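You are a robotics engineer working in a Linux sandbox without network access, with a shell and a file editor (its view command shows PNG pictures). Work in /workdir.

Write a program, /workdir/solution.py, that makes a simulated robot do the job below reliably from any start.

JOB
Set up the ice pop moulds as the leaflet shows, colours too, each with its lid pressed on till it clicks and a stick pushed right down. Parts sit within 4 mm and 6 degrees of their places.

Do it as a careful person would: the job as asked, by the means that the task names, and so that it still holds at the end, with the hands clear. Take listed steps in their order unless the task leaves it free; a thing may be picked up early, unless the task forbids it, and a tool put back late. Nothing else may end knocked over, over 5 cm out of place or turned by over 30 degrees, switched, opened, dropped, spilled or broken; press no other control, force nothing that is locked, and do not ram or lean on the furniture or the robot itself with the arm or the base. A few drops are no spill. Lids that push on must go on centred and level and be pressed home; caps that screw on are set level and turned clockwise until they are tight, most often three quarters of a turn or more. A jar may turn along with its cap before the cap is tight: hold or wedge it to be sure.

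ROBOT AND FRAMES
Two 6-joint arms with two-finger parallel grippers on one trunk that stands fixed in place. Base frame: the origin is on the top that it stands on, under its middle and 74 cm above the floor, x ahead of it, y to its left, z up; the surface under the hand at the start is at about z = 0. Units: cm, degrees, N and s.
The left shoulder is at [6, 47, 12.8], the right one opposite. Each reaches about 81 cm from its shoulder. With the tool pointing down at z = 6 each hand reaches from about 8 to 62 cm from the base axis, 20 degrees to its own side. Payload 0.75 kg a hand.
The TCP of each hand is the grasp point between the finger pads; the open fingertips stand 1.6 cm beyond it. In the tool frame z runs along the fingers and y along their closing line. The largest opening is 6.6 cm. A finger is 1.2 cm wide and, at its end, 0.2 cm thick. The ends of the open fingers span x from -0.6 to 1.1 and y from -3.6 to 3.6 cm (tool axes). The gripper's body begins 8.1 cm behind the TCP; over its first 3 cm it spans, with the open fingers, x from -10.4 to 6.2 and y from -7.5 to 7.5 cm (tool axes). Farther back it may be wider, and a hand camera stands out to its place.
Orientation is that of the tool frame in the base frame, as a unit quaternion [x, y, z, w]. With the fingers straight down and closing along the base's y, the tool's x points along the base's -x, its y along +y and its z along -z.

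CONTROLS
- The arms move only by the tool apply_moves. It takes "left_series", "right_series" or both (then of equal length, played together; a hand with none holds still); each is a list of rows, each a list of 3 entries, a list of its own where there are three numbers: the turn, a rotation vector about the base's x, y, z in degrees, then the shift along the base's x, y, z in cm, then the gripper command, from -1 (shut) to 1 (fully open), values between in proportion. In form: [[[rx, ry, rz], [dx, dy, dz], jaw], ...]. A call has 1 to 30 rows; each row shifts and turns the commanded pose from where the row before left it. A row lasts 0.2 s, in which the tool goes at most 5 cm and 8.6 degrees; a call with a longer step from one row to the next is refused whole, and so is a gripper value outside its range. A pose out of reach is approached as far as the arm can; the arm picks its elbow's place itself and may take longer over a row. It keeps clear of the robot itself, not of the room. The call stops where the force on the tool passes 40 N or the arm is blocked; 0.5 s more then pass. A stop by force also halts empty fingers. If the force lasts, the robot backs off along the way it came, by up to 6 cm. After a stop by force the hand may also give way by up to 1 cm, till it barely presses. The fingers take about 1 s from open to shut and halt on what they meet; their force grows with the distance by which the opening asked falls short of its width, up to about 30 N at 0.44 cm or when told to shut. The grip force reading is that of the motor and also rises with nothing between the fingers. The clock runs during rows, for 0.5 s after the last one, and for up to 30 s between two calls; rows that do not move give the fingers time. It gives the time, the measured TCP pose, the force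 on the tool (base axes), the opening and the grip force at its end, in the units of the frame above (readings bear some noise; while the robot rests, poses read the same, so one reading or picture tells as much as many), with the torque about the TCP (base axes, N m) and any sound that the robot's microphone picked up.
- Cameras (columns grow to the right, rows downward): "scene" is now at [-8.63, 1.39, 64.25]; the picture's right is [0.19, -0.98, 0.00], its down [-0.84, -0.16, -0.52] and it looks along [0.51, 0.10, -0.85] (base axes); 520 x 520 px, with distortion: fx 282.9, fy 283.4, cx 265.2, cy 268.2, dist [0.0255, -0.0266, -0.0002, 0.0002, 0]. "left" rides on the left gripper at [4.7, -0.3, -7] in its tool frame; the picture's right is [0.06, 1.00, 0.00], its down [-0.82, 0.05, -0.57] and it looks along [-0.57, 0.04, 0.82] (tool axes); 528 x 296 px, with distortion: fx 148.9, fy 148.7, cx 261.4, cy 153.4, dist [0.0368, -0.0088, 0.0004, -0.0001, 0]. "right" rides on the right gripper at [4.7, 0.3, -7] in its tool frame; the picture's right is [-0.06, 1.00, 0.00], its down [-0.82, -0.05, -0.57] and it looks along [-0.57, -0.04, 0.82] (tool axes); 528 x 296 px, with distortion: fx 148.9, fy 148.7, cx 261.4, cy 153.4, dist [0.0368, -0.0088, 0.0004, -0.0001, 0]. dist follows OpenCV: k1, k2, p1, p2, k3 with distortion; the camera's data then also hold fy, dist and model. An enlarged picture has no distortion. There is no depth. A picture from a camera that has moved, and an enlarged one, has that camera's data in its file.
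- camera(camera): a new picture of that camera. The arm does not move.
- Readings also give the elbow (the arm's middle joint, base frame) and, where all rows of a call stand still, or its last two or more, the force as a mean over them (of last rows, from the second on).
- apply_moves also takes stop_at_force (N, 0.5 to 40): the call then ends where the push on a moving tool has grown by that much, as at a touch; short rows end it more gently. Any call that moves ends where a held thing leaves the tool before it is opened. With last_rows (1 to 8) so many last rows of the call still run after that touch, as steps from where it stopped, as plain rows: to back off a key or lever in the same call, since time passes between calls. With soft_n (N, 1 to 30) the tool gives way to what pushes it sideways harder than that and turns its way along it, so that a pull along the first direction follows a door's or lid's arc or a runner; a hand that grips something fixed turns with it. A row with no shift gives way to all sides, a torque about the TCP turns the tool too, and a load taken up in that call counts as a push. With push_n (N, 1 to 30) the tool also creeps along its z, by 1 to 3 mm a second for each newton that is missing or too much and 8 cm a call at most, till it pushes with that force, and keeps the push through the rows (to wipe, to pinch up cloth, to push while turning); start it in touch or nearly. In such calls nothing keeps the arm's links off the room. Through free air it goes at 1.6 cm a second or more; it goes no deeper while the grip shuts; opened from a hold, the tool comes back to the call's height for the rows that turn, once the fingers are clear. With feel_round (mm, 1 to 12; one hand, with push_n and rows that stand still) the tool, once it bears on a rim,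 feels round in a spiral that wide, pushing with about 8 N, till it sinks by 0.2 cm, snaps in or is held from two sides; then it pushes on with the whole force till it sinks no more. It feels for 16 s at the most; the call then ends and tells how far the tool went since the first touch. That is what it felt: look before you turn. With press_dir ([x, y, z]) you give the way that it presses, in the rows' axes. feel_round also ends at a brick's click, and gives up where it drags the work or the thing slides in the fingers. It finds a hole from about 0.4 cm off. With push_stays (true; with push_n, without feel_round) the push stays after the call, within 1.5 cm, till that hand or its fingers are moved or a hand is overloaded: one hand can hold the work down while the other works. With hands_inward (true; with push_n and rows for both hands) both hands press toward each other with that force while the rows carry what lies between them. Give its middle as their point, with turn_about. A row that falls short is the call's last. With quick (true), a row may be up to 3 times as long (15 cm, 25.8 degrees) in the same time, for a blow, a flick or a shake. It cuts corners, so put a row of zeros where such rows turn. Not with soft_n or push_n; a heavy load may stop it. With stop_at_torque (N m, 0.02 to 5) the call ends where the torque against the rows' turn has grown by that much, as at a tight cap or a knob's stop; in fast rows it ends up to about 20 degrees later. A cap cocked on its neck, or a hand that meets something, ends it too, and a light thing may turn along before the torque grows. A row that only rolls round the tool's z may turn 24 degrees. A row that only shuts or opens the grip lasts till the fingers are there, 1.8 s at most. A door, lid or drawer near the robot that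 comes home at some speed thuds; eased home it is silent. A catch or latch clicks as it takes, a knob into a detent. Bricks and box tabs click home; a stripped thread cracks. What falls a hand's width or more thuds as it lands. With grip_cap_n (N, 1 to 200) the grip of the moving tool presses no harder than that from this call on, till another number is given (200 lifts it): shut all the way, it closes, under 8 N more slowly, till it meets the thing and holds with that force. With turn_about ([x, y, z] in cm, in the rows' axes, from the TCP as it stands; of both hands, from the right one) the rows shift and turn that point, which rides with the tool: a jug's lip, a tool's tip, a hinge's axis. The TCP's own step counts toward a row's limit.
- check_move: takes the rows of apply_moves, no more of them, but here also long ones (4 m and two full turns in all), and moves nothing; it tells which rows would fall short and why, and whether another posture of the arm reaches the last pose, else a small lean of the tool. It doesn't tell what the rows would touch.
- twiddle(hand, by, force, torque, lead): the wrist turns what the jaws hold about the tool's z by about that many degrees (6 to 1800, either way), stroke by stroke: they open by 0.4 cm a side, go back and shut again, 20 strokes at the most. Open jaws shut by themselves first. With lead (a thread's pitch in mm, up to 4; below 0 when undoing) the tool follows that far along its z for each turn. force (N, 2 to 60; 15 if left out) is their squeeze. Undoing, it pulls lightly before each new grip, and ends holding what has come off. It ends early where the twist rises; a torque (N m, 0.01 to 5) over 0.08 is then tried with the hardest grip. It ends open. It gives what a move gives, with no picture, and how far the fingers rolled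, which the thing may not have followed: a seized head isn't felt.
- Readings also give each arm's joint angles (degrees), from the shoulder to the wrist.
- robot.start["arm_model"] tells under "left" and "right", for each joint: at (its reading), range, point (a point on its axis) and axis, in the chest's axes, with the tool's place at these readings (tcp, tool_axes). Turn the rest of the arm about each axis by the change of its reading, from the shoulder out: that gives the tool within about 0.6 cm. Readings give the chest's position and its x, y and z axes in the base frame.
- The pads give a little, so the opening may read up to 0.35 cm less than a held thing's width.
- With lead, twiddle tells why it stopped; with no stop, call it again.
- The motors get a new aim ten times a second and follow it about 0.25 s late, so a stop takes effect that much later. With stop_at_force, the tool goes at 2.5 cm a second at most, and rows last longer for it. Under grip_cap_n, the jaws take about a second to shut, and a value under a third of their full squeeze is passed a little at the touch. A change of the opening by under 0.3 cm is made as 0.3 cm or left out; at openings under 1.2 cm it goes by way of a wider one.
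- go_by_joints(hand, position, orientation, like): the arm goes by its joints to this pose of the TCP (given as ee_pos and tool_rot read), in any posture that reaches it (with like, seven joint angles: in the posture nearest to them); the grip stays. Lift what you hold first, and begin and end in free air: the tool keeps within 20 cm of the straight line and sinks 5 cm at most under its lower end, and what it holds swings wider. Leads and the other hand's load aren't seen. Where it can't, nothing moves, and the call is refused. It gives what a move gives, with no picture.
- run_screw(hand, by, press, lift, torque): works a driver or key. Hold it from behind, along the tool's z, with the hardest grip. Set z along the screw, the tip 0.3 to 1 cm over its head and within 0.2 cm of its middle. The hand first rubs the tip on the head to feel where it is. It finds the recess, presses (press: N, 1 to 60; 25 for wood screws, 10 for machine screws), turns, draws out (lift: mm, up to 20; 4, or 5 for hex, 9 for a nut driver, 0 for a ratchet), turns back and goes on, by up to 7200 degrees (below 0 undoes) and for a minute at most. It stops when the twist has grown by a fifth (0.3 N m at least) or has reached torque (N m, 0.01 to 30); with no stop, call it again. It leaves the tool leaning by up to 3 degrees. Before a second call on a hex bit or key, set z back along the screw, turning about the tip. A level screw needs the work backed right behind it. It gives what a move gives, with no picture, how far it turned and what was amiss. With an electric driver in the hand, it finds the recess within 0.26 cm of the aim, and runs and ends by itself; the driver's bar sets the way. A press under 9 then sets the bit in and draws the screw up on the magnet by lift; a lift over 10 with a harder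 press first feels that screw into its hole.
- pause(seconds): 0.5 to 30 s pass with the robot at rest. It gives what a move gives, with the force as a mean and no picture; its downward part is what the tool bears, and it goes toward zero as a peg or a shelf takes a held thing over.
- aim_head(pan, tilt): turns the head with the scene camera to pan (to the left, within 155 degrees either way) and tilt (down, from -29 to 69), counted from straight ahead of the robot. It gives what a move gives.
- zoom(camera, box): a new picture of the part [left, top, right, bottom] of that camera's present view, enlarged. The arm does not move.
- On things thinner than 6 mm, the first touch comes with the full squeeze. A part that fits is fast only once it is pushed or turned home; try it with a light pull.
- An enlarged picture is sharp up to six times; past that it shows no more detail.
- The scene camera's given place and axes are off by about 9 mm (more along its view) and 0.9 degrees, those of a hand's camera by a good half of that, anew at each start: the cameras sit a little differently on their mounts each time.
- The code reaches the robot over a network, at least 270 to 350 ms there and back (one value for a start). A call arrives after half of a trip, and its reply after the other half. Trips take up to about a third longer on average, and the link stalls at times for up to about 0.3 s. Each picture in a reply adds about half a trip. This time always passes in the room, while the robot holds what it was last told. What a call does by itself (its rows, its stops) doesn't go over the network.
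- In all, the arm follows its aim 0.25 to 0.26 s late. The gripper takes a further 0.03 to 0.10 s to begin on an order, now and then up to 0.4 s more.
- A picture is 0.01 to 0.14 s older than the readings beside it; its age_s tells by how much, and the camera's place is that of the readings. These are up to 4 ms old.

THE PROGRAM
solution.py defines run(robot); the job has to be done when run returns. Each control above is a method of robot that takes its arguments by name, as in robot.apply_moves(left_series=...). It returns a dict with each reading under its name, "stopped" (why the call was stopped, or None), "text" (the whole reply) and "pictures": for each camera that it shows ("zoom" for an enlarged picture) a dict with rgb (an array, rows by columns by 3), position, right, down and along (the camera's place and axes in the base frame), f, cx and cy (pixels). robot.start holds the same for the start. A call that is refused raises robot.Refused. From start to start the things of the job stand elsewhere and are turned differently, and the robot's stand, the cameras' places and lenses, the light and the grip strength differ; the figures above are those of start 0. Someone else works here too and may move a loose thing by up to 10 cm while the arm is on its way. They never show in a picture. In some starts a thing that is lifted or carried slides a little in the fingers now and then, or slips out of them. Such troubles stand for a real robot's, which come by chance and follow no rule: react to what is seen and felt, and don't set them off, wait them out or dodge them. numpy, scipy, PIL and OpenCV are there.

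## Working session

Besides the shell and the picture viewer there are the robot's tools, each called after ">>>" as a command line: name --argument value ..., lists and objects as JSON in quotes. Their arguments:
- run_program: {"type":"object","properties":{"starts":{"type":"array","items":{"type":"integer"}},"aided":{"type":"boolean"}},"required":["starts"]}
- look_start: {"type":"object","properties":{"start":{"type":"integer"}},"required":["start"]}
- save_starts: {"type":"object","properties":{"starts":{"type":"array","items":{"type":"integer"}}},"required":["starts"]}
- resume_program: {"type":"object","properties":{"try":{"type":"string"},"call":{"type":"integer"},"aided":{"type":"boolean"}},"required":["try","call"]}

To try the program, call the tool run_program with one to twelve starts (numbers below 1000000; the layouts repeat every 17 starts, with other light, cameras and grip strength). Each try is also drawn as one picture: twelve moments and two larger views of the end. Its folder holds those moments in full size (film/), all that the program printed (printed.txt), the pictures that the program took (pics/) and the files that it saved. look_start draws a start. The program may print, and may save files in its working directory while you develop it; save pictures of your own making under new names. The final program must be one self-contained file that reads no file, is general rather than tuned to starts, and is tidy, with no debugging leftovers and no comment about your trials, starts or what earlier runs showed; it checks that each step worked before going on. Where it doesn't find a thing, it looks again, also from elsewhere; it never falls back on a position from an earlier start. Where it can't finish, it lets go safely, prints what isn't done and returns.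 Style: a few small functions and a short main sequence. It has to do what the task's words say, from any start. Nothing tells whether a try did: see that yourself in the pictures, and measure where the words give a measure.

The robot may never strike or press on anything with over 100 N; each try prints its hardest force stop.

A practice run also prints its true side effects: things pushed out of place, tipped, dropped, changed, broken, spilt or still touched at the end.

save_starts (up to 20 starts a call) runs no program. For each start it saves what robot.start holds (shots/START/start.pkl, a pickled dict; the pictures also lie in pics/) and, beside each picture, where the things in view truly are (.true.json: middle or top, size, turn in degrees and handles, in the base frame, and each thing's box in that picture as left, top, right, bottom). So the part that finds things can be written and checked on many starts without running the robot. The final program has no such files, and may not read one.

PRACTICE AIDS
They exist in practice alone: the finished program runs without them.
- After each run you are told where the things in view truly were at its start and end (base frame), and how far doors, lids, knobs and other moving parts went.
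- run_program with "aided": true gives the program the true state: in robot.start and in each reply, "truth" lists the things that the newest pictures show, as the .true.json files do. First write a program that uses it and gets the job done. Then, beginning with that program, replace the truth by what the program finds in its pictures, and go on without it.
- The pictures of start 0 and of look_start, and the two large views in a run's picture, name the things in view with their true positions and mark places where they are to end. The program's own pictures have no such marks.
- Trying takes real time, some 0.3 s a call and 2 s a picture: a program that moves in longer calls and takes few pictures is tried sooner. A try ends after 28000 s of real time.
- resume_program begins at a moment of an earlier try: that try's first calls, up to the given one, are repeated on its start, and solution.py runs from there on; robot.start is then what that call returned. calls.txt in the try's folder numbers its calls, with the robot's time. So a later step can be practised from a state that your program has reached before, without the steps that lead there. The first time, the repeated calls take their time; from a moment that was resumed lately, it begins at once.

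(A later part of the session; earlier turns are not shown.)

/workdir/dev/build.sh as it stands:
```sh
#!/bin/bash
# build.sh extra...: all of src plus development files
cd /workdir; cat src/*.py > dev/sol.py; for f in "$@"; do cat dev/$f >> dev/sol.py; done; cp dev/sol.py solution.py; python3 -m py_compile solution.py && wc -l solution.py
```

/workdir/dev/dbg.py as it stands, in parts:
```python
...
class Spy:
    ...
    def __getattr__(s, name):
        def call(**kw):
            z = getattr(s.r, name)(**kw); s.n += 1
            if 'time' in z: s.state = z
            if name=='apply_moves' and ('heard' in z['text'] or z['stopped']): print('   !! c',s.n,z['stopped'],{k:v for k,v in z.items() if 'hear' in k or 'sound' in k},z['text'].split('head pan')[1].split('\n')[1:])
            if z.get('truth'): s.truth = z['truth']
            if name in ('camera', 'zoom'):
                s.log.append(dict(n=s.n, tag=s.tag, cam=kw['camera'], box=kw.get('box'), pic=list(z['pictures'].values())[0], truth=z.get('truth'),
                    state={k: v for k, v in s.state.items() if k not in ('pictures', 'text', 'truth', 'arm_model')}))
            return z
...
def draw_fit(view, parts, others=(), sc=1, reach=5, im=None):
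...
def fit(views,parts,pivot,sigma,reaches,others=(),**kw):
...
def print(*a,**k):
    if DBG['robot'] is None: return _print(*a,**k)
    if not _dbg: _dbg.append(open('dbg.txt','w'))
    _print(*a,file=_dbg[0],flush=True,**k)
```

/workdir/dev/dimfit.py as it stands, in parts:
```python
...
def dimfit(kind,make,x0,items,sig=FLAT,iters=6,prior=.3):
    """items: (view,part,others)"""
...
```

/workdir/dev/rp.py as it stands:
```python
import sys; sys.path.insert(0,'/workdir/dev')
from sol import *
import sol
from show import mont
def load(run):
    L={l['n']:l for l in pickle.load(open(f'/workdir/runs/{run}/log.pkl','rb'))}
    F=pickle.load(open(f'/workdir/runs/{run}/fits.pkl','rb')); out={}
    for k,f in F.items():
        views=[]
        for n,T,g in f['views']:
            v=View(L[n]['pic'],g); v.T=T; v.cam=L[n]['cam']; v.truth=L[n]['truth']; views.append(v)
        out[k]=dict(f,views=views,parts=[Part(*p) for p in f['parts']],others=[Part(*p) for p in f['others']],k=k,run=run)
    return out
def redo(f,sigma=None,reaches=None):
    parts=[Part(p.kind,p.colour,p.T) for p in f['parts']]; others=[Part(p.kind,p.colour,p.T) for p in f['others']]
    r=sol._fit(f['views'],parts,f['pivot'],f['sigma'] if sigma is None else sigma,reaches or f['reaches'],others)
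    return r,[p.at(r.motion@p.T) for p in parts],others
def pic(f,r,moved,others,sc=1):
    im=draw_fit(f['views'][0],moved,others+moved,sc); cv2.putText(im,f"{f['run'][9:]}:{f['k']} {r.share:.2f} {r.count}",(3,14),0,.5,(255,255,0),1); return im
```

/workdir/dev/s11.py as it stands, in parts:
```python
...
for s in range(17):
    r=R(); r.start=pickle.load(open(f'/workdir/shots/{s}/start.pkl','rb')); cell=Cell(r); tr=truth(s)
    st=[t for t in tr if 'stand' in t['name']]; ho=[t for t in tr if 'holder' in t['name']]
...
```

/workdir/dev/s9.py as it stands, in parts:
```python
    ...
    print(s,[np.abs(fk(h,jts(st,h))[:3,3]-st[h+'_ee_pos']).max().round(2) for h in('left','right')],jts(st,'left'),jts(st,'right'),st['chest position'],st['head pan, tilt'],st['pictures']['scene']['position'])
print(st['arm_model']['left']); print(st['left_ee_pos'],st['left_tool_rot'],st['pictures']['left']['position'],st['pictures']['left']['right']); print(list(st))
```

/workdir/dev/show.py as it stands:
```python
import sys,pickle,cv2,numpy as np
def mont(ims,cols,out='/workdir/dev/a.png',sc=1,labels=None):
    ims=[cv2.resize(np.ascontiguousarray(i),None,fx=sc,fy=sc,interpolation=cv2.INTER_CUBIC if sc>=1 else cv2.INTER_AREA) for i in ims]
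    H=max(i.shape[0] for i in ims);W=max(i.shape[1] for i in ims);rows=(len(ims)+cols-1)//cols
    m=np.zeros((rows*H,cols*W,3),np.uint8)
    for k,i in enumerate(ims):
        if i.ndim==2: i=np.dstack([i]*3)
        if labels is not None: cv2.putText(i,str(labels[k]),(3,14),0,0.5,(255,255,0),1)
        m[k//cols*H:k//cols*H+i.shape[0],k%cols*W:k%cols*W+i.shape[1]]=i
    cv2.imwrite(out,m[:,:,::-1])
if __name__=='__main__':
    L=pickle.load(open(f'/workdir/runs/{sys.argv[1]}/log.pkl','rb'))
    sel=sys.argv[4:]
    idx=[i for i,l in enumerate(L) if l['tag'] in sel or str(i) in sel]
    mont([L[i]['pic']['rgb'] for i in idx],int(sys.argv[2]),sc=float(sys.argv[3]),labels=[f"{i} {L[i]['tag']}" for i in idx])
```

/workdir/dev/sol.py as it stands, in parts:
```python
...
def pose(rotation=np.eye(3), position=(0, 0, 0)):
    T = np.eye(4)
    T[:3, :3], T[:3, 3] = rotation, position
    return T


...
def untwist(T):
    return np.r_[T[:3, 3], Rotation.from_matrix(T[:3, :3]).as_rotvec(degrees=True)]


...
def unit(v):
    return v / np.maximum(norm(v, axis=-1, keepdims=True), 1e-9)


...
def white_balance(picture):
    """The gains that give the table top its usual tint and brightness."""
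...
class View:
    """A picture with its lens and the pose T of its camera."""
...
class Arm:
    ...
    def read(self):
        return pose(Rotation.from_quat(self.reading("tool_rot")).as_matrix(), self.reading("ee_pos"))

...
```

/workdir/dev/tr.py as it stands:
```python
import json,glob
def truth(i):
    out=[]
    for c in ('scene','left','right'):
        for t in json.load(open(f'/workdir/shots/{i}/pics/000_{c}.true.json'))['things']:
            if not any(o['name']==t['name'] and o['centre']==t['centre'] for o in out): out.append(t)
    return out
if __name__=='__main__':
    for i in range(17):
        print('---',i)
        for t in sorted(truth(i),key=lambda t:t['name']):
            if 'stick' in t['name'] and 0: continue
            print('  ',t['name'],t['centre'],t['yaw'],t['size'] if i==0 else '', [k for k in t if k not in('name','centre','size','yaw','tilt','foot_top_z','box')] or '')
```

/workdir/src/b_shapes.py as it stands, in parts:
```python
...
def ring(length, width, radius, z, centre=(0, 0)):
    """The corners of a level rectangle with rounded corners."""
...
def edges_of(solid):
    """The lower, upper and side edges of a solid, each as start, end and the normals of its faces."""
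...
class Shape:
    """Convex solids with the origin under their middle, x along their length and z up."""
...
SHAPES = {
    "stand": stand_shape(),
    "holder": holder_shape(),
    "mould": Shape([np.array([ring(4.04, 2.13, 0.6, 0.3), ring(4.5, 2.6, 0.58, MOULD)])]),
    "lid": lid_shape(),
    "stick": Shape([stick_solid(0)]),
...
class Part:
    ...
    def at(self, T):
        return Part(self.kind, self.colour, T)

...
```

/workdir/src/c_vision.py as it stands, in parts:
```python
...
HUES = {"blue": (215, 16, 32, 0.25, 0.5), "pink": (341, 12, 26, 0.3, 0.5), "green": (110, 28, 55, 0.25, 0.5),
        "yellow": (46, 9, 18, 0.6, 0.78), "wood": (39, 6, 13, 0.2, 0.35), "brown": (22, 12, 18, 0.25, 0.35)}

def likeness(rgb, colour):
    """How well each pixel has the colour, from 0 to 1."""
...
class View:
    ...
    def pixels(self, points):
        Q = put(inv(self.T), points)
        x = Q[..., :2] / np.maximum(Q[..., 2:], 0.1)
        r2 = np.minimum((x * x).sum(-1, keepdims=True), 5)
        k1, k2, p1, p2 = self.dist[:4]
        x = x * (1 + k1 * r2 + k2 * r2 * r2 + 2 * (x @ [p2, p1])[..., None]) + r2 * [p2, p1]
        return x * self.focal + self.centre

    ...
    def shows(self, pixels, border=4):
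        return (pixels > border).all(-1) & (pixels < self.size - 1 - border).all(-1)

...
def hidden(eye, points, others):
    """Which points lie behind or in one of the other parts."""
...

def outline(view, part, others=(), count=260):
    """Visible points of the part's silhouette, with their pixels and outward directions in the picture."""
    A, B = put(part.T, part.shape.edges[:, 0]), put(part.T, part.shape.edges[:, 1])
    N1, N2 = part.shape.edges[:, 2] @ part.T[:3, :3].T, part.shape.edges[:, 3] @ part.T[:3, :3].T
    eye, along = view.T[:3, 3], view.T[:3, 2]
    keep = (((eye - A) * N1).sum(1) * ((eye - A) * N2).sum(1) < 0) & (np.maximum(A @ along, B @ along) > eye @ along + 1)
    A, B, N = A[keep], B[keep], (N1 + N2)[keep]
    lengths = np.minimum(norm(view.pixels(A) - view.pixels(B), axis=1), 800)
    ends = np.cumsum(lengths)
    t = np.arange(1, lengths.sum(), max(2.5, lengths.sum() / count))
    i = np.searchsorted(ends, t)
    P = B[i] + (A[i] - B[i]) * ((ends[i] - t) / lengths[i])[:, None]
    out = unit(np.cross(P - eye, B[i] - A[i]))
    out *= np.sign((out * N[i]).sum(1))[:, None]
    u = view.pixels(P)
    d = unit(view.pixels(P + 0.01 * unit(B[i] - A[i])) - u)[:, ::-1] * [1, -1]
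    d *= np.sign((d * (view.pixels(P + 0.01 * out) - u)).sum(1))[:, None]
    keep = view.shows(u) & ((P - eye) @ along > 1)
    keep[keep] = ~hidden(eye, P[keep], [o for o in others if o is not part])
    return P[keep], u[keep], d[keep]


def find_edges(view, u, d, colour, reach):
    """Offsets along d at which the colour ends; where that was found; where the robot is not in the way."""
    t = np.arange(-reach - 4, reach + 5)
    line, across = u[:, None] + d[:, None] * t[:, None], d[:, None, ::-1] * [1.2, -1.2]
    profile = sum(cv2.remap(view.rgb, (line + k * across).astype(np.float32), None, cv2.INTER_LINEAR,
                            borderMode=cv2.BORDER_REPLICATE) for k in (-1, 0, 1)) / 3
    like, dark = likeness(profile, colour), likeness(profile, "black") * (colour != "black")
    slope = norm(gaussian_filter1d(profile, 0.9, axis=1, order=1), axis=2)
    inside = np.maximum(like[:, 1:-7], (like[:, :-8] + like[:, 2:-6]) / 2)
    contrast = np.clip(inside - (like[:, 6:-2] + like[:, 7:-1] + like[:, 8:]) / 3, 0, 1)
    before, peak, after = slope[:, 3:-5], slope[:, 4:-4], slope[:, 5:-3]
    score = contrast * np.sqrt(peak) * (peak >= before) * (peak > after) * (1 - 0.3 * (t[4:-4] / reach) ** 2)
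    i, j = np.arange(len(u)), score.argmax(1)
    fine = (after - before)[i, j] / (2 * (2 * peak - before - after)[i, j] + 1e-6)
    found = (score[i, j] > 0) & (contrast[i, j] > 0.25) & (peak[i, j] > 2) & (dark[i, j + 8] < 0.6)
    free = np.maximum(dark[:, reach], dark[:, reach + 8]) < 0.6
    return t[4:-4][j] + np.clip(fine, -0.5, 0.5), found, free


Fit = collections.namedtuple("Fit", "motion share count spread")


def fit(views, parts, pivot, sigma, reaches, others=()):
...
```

View /workdir/dev/a.png

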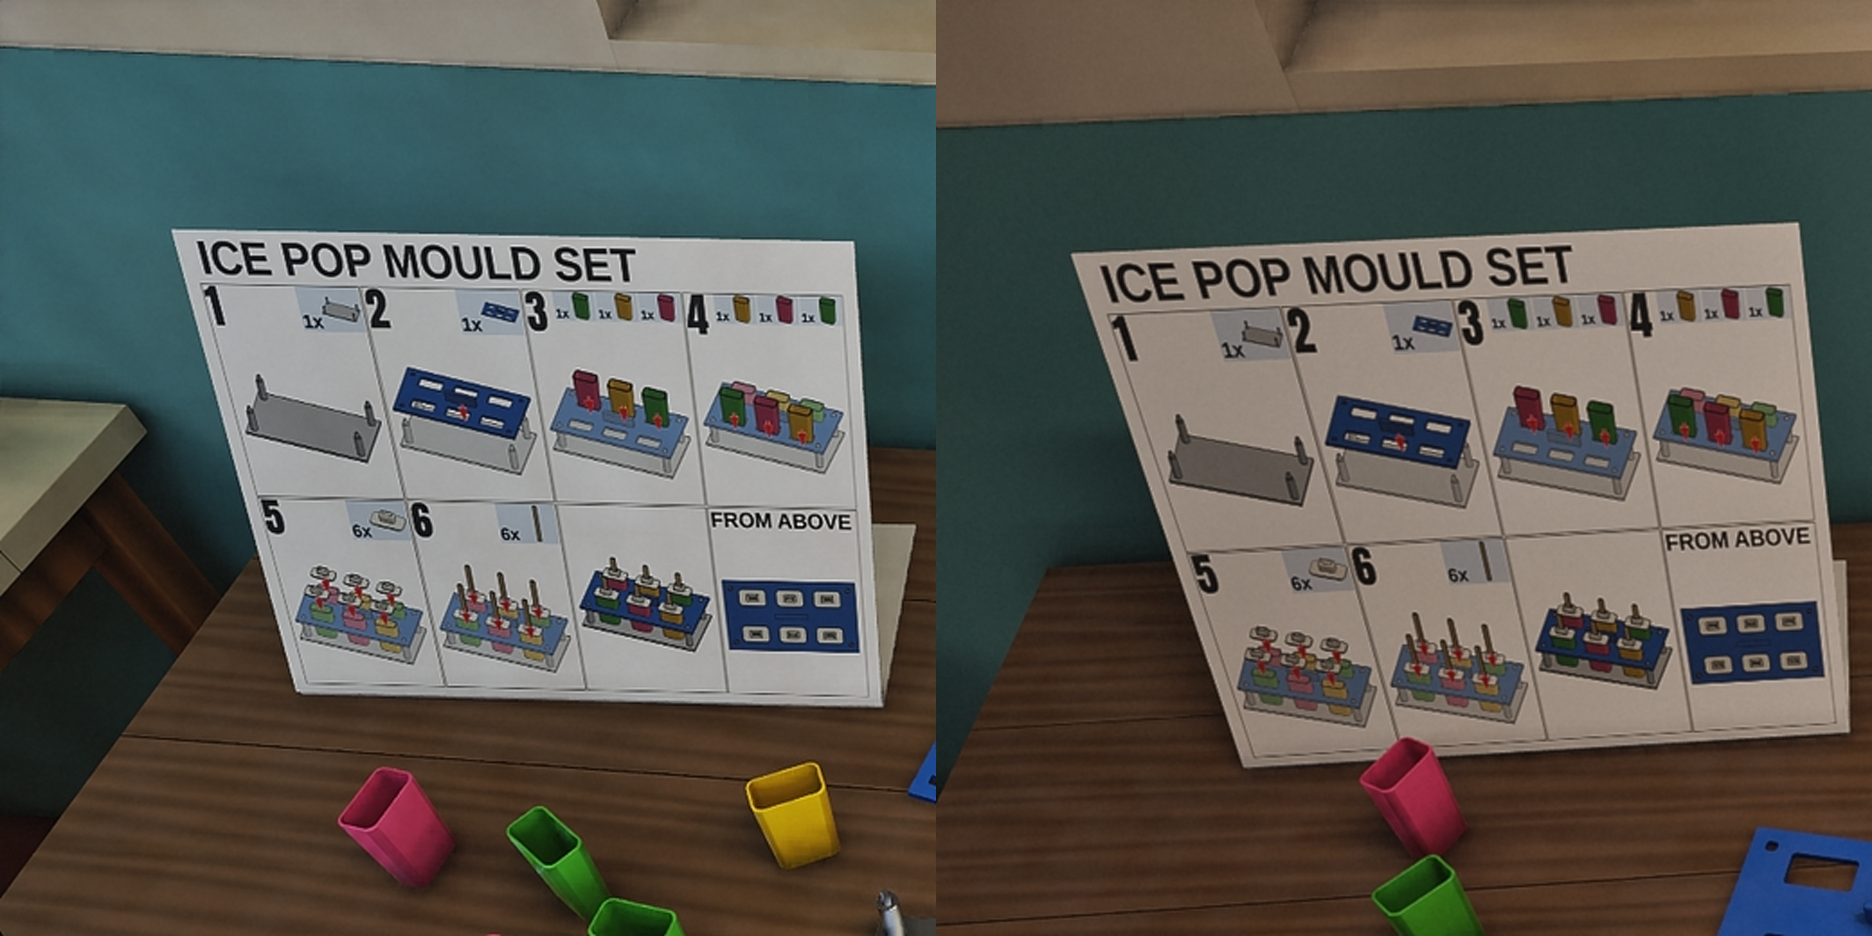

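```bash
cd /workdir; python3 - <<'E'
p='src/c_vision.py'; s=open(p).read()
old=s[s.index("    lengths = np.minimum(norm(view.pixels(A)"):s.index("def find_edges")]
new='''    lengths = np.minimum(norm(view.pixels(A) - view.pixels(B), axis=1), 800)
    ends = np.cumsum(lengths)
    t = np.arange(1, lengths.sum(), 2.5)
    i = np.searchsorted(ends, t)
    P = B[i] + (A[i] - B[i]) * ((ends[i] - t) / lengths[i])[:, None]
    keep = np.flatnonzero(view.shows(view.pixels(P)) & ((P - eye) @ along > 1))
    keep = keep[::len(keep) // count + 1]
    keep = keep[~hidden(eye, P[keep], [o for o in others if o is not part])]
    P, run, N = P[keep], unit(B - A)[i[keep]], N[i[keep]]
    out = unit(np.cross(P - eye, run))
    out *= np.sign((out * N).sum(1))[:, None]
    u = view.pixels(P)
    d = unit(view.pixels(P + 0.01 * run) - u)[:, ::-1] * [1, -1]
    return P, u, d * np.sign((d * (view.pixels(P + 0.01 * out) - u)).sum(1))[:, None]


'''
s=s.replace(old,new).replace("others=(), count=260","others=(), count=320")
old=s[s.index("def find_edges"):s.index("Fit = collections")]
new='''def find_edges(view, u, d, colour, reach):
    """Offsets along d at which the colour ends; where that was found; where the robot is not in the way."""
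    t = np.arange(-reach - 4, reach + 5)
    line, across = u[:, None] + d[:, None] * t[:, None], d[:, None, ::-1] * [1.2, -1.2]
    profile = sum(cv2.remap(view.rgb, (line + k * across).astype(np.float32), None, cv2.INTER_LINEAR,
                            borderMode=cv2.BORDER_REPLICATE) for k in (-1, 0, 1)) / 3
    like, dark = likeness(profile, colour), likeness(profile, "black") * (colour != "black")
    if colour in MIRRORED:
        like = np.maximum(like, 0.7 * likeness(profile, MIRRORED[colour]))
    slope = norm(gaussian_filter1d(profile, 0.9, axis=1, order=1), axis=2)
    inside = np.maximum(like[:, 1:-7], (like[:, :-8] + like[:, 2:-6]) / 2)
    contrast = np.clip(inside - (like[:, 6:-2] + like[:, 7:-1] + like[:, 8:]) / 3, 0, 1)
    before, peak, after = slope[:, 3:-5], slope[:, 4:-4], slope[:, 5:-3]
    score = contrast * np.sqrt(peak) * (peak >= before) * (peak > after) * (1 - 0.3 * (t[4:-4] / reach) ** 2)
    i, j = np.arange(len(u)), score.argmax(1)
    fine = (after - before)[i, j] / (2 * (2 * peak - before - after)[i, j] + 1e-6)
    found = (score[i, j] > 0) & (contrast[i, j] > 0.25) & (peak[i, j] > 2) & (dark[i, j + 8] < 0.6)
    free = np.maximum(dark[:, reach], dark[:, reach + 8]) < 0.6
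    return t[4:-4][j] + np.clip(fine, -0.5, 0.5), found, free


'''
s=s.replace(old,new)
s=s.replace('''"brown": (22, 12, 18, 0.25, 0.35)}''','''"brown": (22, 12, 18, 0.25, 0.35),
        "purple": (295, 35, 55, 0.15, 0.3), "teal": (160, 32, 44, 0.12, 0.25), "olive": (90, 42, 52, 0.1, 0.25)}
MIRRORED = {"pink": "purple", "green": "teal", "yellow": "olive"}  # how the glossy moulds look over the blue holder''')
open(p,'w').write(s)
E
dev/build.sh dbg.py; cd dev; python3 - <<'E'
from rp import *
ims=[]
for run in ('012_start3','012_start12'):
    F=load(run); g=None
    for k,f in F.items():
        if f['parts'][0].kind=='mould' and f['tag']=='mould' and f['sigma'][4]==4:
            r,m,o=redo(f); G=inv(f['pivot'])@m[0].T
            if g is None or F[k-1]['sigma'][4]!=4 and F[k-1]['parts'][0].kind=='mould': g=G
            print(run,k,f['parts'][0].colour,round(f['share'],2),round(r.share,2),untwist(inv(g)@G)); 
            if k in (26,38): ims.append(pic(f,r,m,o))
mont(ims,4)
E
```

```text
920 solution.py
012_start3 11 pink 0.81 0.82 [-0. -0.  0.  0.  0.  0.]
012_start3 12 pink 0.64 0.91 [-0.   -0.02 -0.01 -0.12 -0.04 -0.07]
012_start3 14 pink 0.65 0.93 [ 0.   -0.03 -0.03 -0.2  -0.19  0.01]
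012_start3 16 pink 0.67 0.97 [ 0.   -0.02 -0.03 -0.1  -0.23  0.05]
012_start3 18 pink 0.62 0.93 [ 0.   -0.03 -0.03 -0.18 -0.21  0.04]
012_start3 23 pink 0.98 0.98 [ 0. -0.  0.  0.  0.  0.]
012_start3 24 pink 0.56 0.84 [-0.   -0.   -0.02 -0.03 -0.11  0.04]
012_start3 26 pink 0.58 0.84 [-0.    0.   -0.02  0.05 -0.1   0.02]
012_start3 28 pink 0.62 0.85 [ 0.    0.   -0.01  0.01 -0.1   0.04]
012_start3 30 pink 0.63 0.86 [-0.01  0.   -0.01  0.07  0.12  0.09]
012_start3 35 green 0.92 0.91 [-0. -0.  0. -0.  0.  0.]
012_start3 36 green 0.59 0.96 [ 0.   -0.02  0.01 -0.22  0.1   0.12]
012_start3 38 green 0.57 0.87 [-0.   -0.01 -0.02 -0.13 -0.03  0.03]
012_start3 40 green 0.51 0.87 [-0.   -0.   -0.02 -0.07 -0.    0.06]
012_start3 42 green 0.56 0.86 [-0.   -0.01 -0.02 -0.09  0.02  0.06]
012_start12 11 pink 0.8 0.8 [ 0.  0.  0. -0.  0. -0.]
012_start12 12 pink 0.8 0.96 [-0.02 -0.03  0.03 -0.22  0.13 -0.02]
012_start12 14 pink 0.64 0.82 [-0.02 -0.04  0.02 -0.25  0.05 -0.07]
012_start12 19 pink 0.99 1.0 [ 0. -0.  0. -0.  0. -0.]
012_start12 20 pink 0.62 0.89 [ 0.01 -0.01  0.01 -0.03 -0.15  0.07]
012_start12 22 pink 0.62 0.87 [ 0.01 -0.01  0.02 -0.04 -0.15  0.08]
012_start12 24 pink 0.68 0.92 [ 0.01 -0.01  0.02 -0.08 -0.17  0.11]
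012_start12 29 green 0.63 0.64 [-0.  0.  0.  0. -0.  0.]
012_start12 30 green 0.55 0.63 [-0.02 -0.01  0.03 -0.17  0.05  0.06]
012_start12 32 green 0.57 0.65 [ 0.02  0.02 -0.    0.12 -0.33  0.05]
012_start12 34 green 0.51 0.6 [-0.    0.01  0.01  0.01 -0.14  0.05]
012_start12 36 green 0.55 0.66 [ 0.02  0.02  0.02  0.09 -0.29  0.04]
```

```bash
cd /workdir/dev; sed -n '/^def dimfit/,$p' dimfit.py > df.py; python3 - <<'E'
from rp import *
exec(open('df.py').read())
def make(x,w=6.6):
    tip=ring(1.2,.2,0,1.6,(0,w/2+.1)); back=ring(x[0]+x[1],x[2],0,0,((x[0]-x[1])/2,w/2+x[2]/2))
    a=np.array([back,tip]); b=(a*[1,-1,1])[:,::-1]
    return Shape([a,b],[e for s in (a,b) for e in edges_of(s)[1:]])
x0=np.array([1.,.9,.8]); SHAPES['fingers']=make(x0); items=[]
for run in ('012_start3','012_start12','009_start0','009_start1','009_start15'):
    L=pickle.load(open(f'/workdir/runs/{run}/log.pkl','rb')); s=int(run.split('start')[1]); st=pickle.load(open(f'/workdir/shots/{s}/start.pkl','rb'))
    for cam in ('left','right'):
        l=[l for l in L if l['tag']=='cal' and l['cam']==cam][0]; v=View(l['pic'],white_balance(st['pictures'][cam]))
        T=pose(Rotation.from_quat(l['state'][cam+'_tool_rot']).as_matrix(),l['state'][cam+'_ee_pos']); p=Part('fingers','black',T)
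        r=fit([v],[p],T,[.7,.7,.7,.5,.5,.5],(20,12,7,4)); p.T=r.motion@T; print(run,cam,round(r.share,2),r.count,untwist(inv(T)@p.T)); items.append((v,p,[]))
x=dimfit('fingers',make,x0,items,[.5,.5,.5,.3,.3,.3],4)
mont([draw_fit(v,[p.at(p.T)],[],3,3)[330:630,500:1100] for v,p,_ in items[:6]],3)
E
```

```text
012_start3 left 0.51 26 [-0.07 -0.29  0.06  0.   -0.    0.01]
012_start3 right 0.69 35 [-0.2  -0.07 -0.27  0.02  0.   -0.03]
012_start12 left 0.49 25 [ 0.52  0.18  0.16  0.    0.01 -0.02]
012_start12 right 0.64 34 [ 0.49  0.09 -0.31  0.02  0.   -0.05]
009_start0 left 0.51 26 [ 0.45  0.18  0.07  0.    0.   -0.02]
009_start0 right 0.73 37 [-0.16  0.56 -0.09 -0.01  0.   -0.01]
009_start1 left 0.43 24 [-0.28 -0.31 -0.16 -0.    0.    0.01]
009_start1 right 0.64 34 [ 0.42 -0.15 -0.27  0.01  0.01 -0.01]
009_start15 left 0.73 38 [-0.05  0.31 -0.35 -0.02  0.    0.02]
009_start15 right 0.18 9 [ 0.14  0.21  0.01 -0.    0.   -0.01]
[0.94 0.76 0.82] 0.522 0.16
[0.93 0.69 0.82] 0.598 0.12
[0.93 0.66 0.81] 0.639 0.12
[0.93 0.66 0.8 ] 0.648 0.14
```

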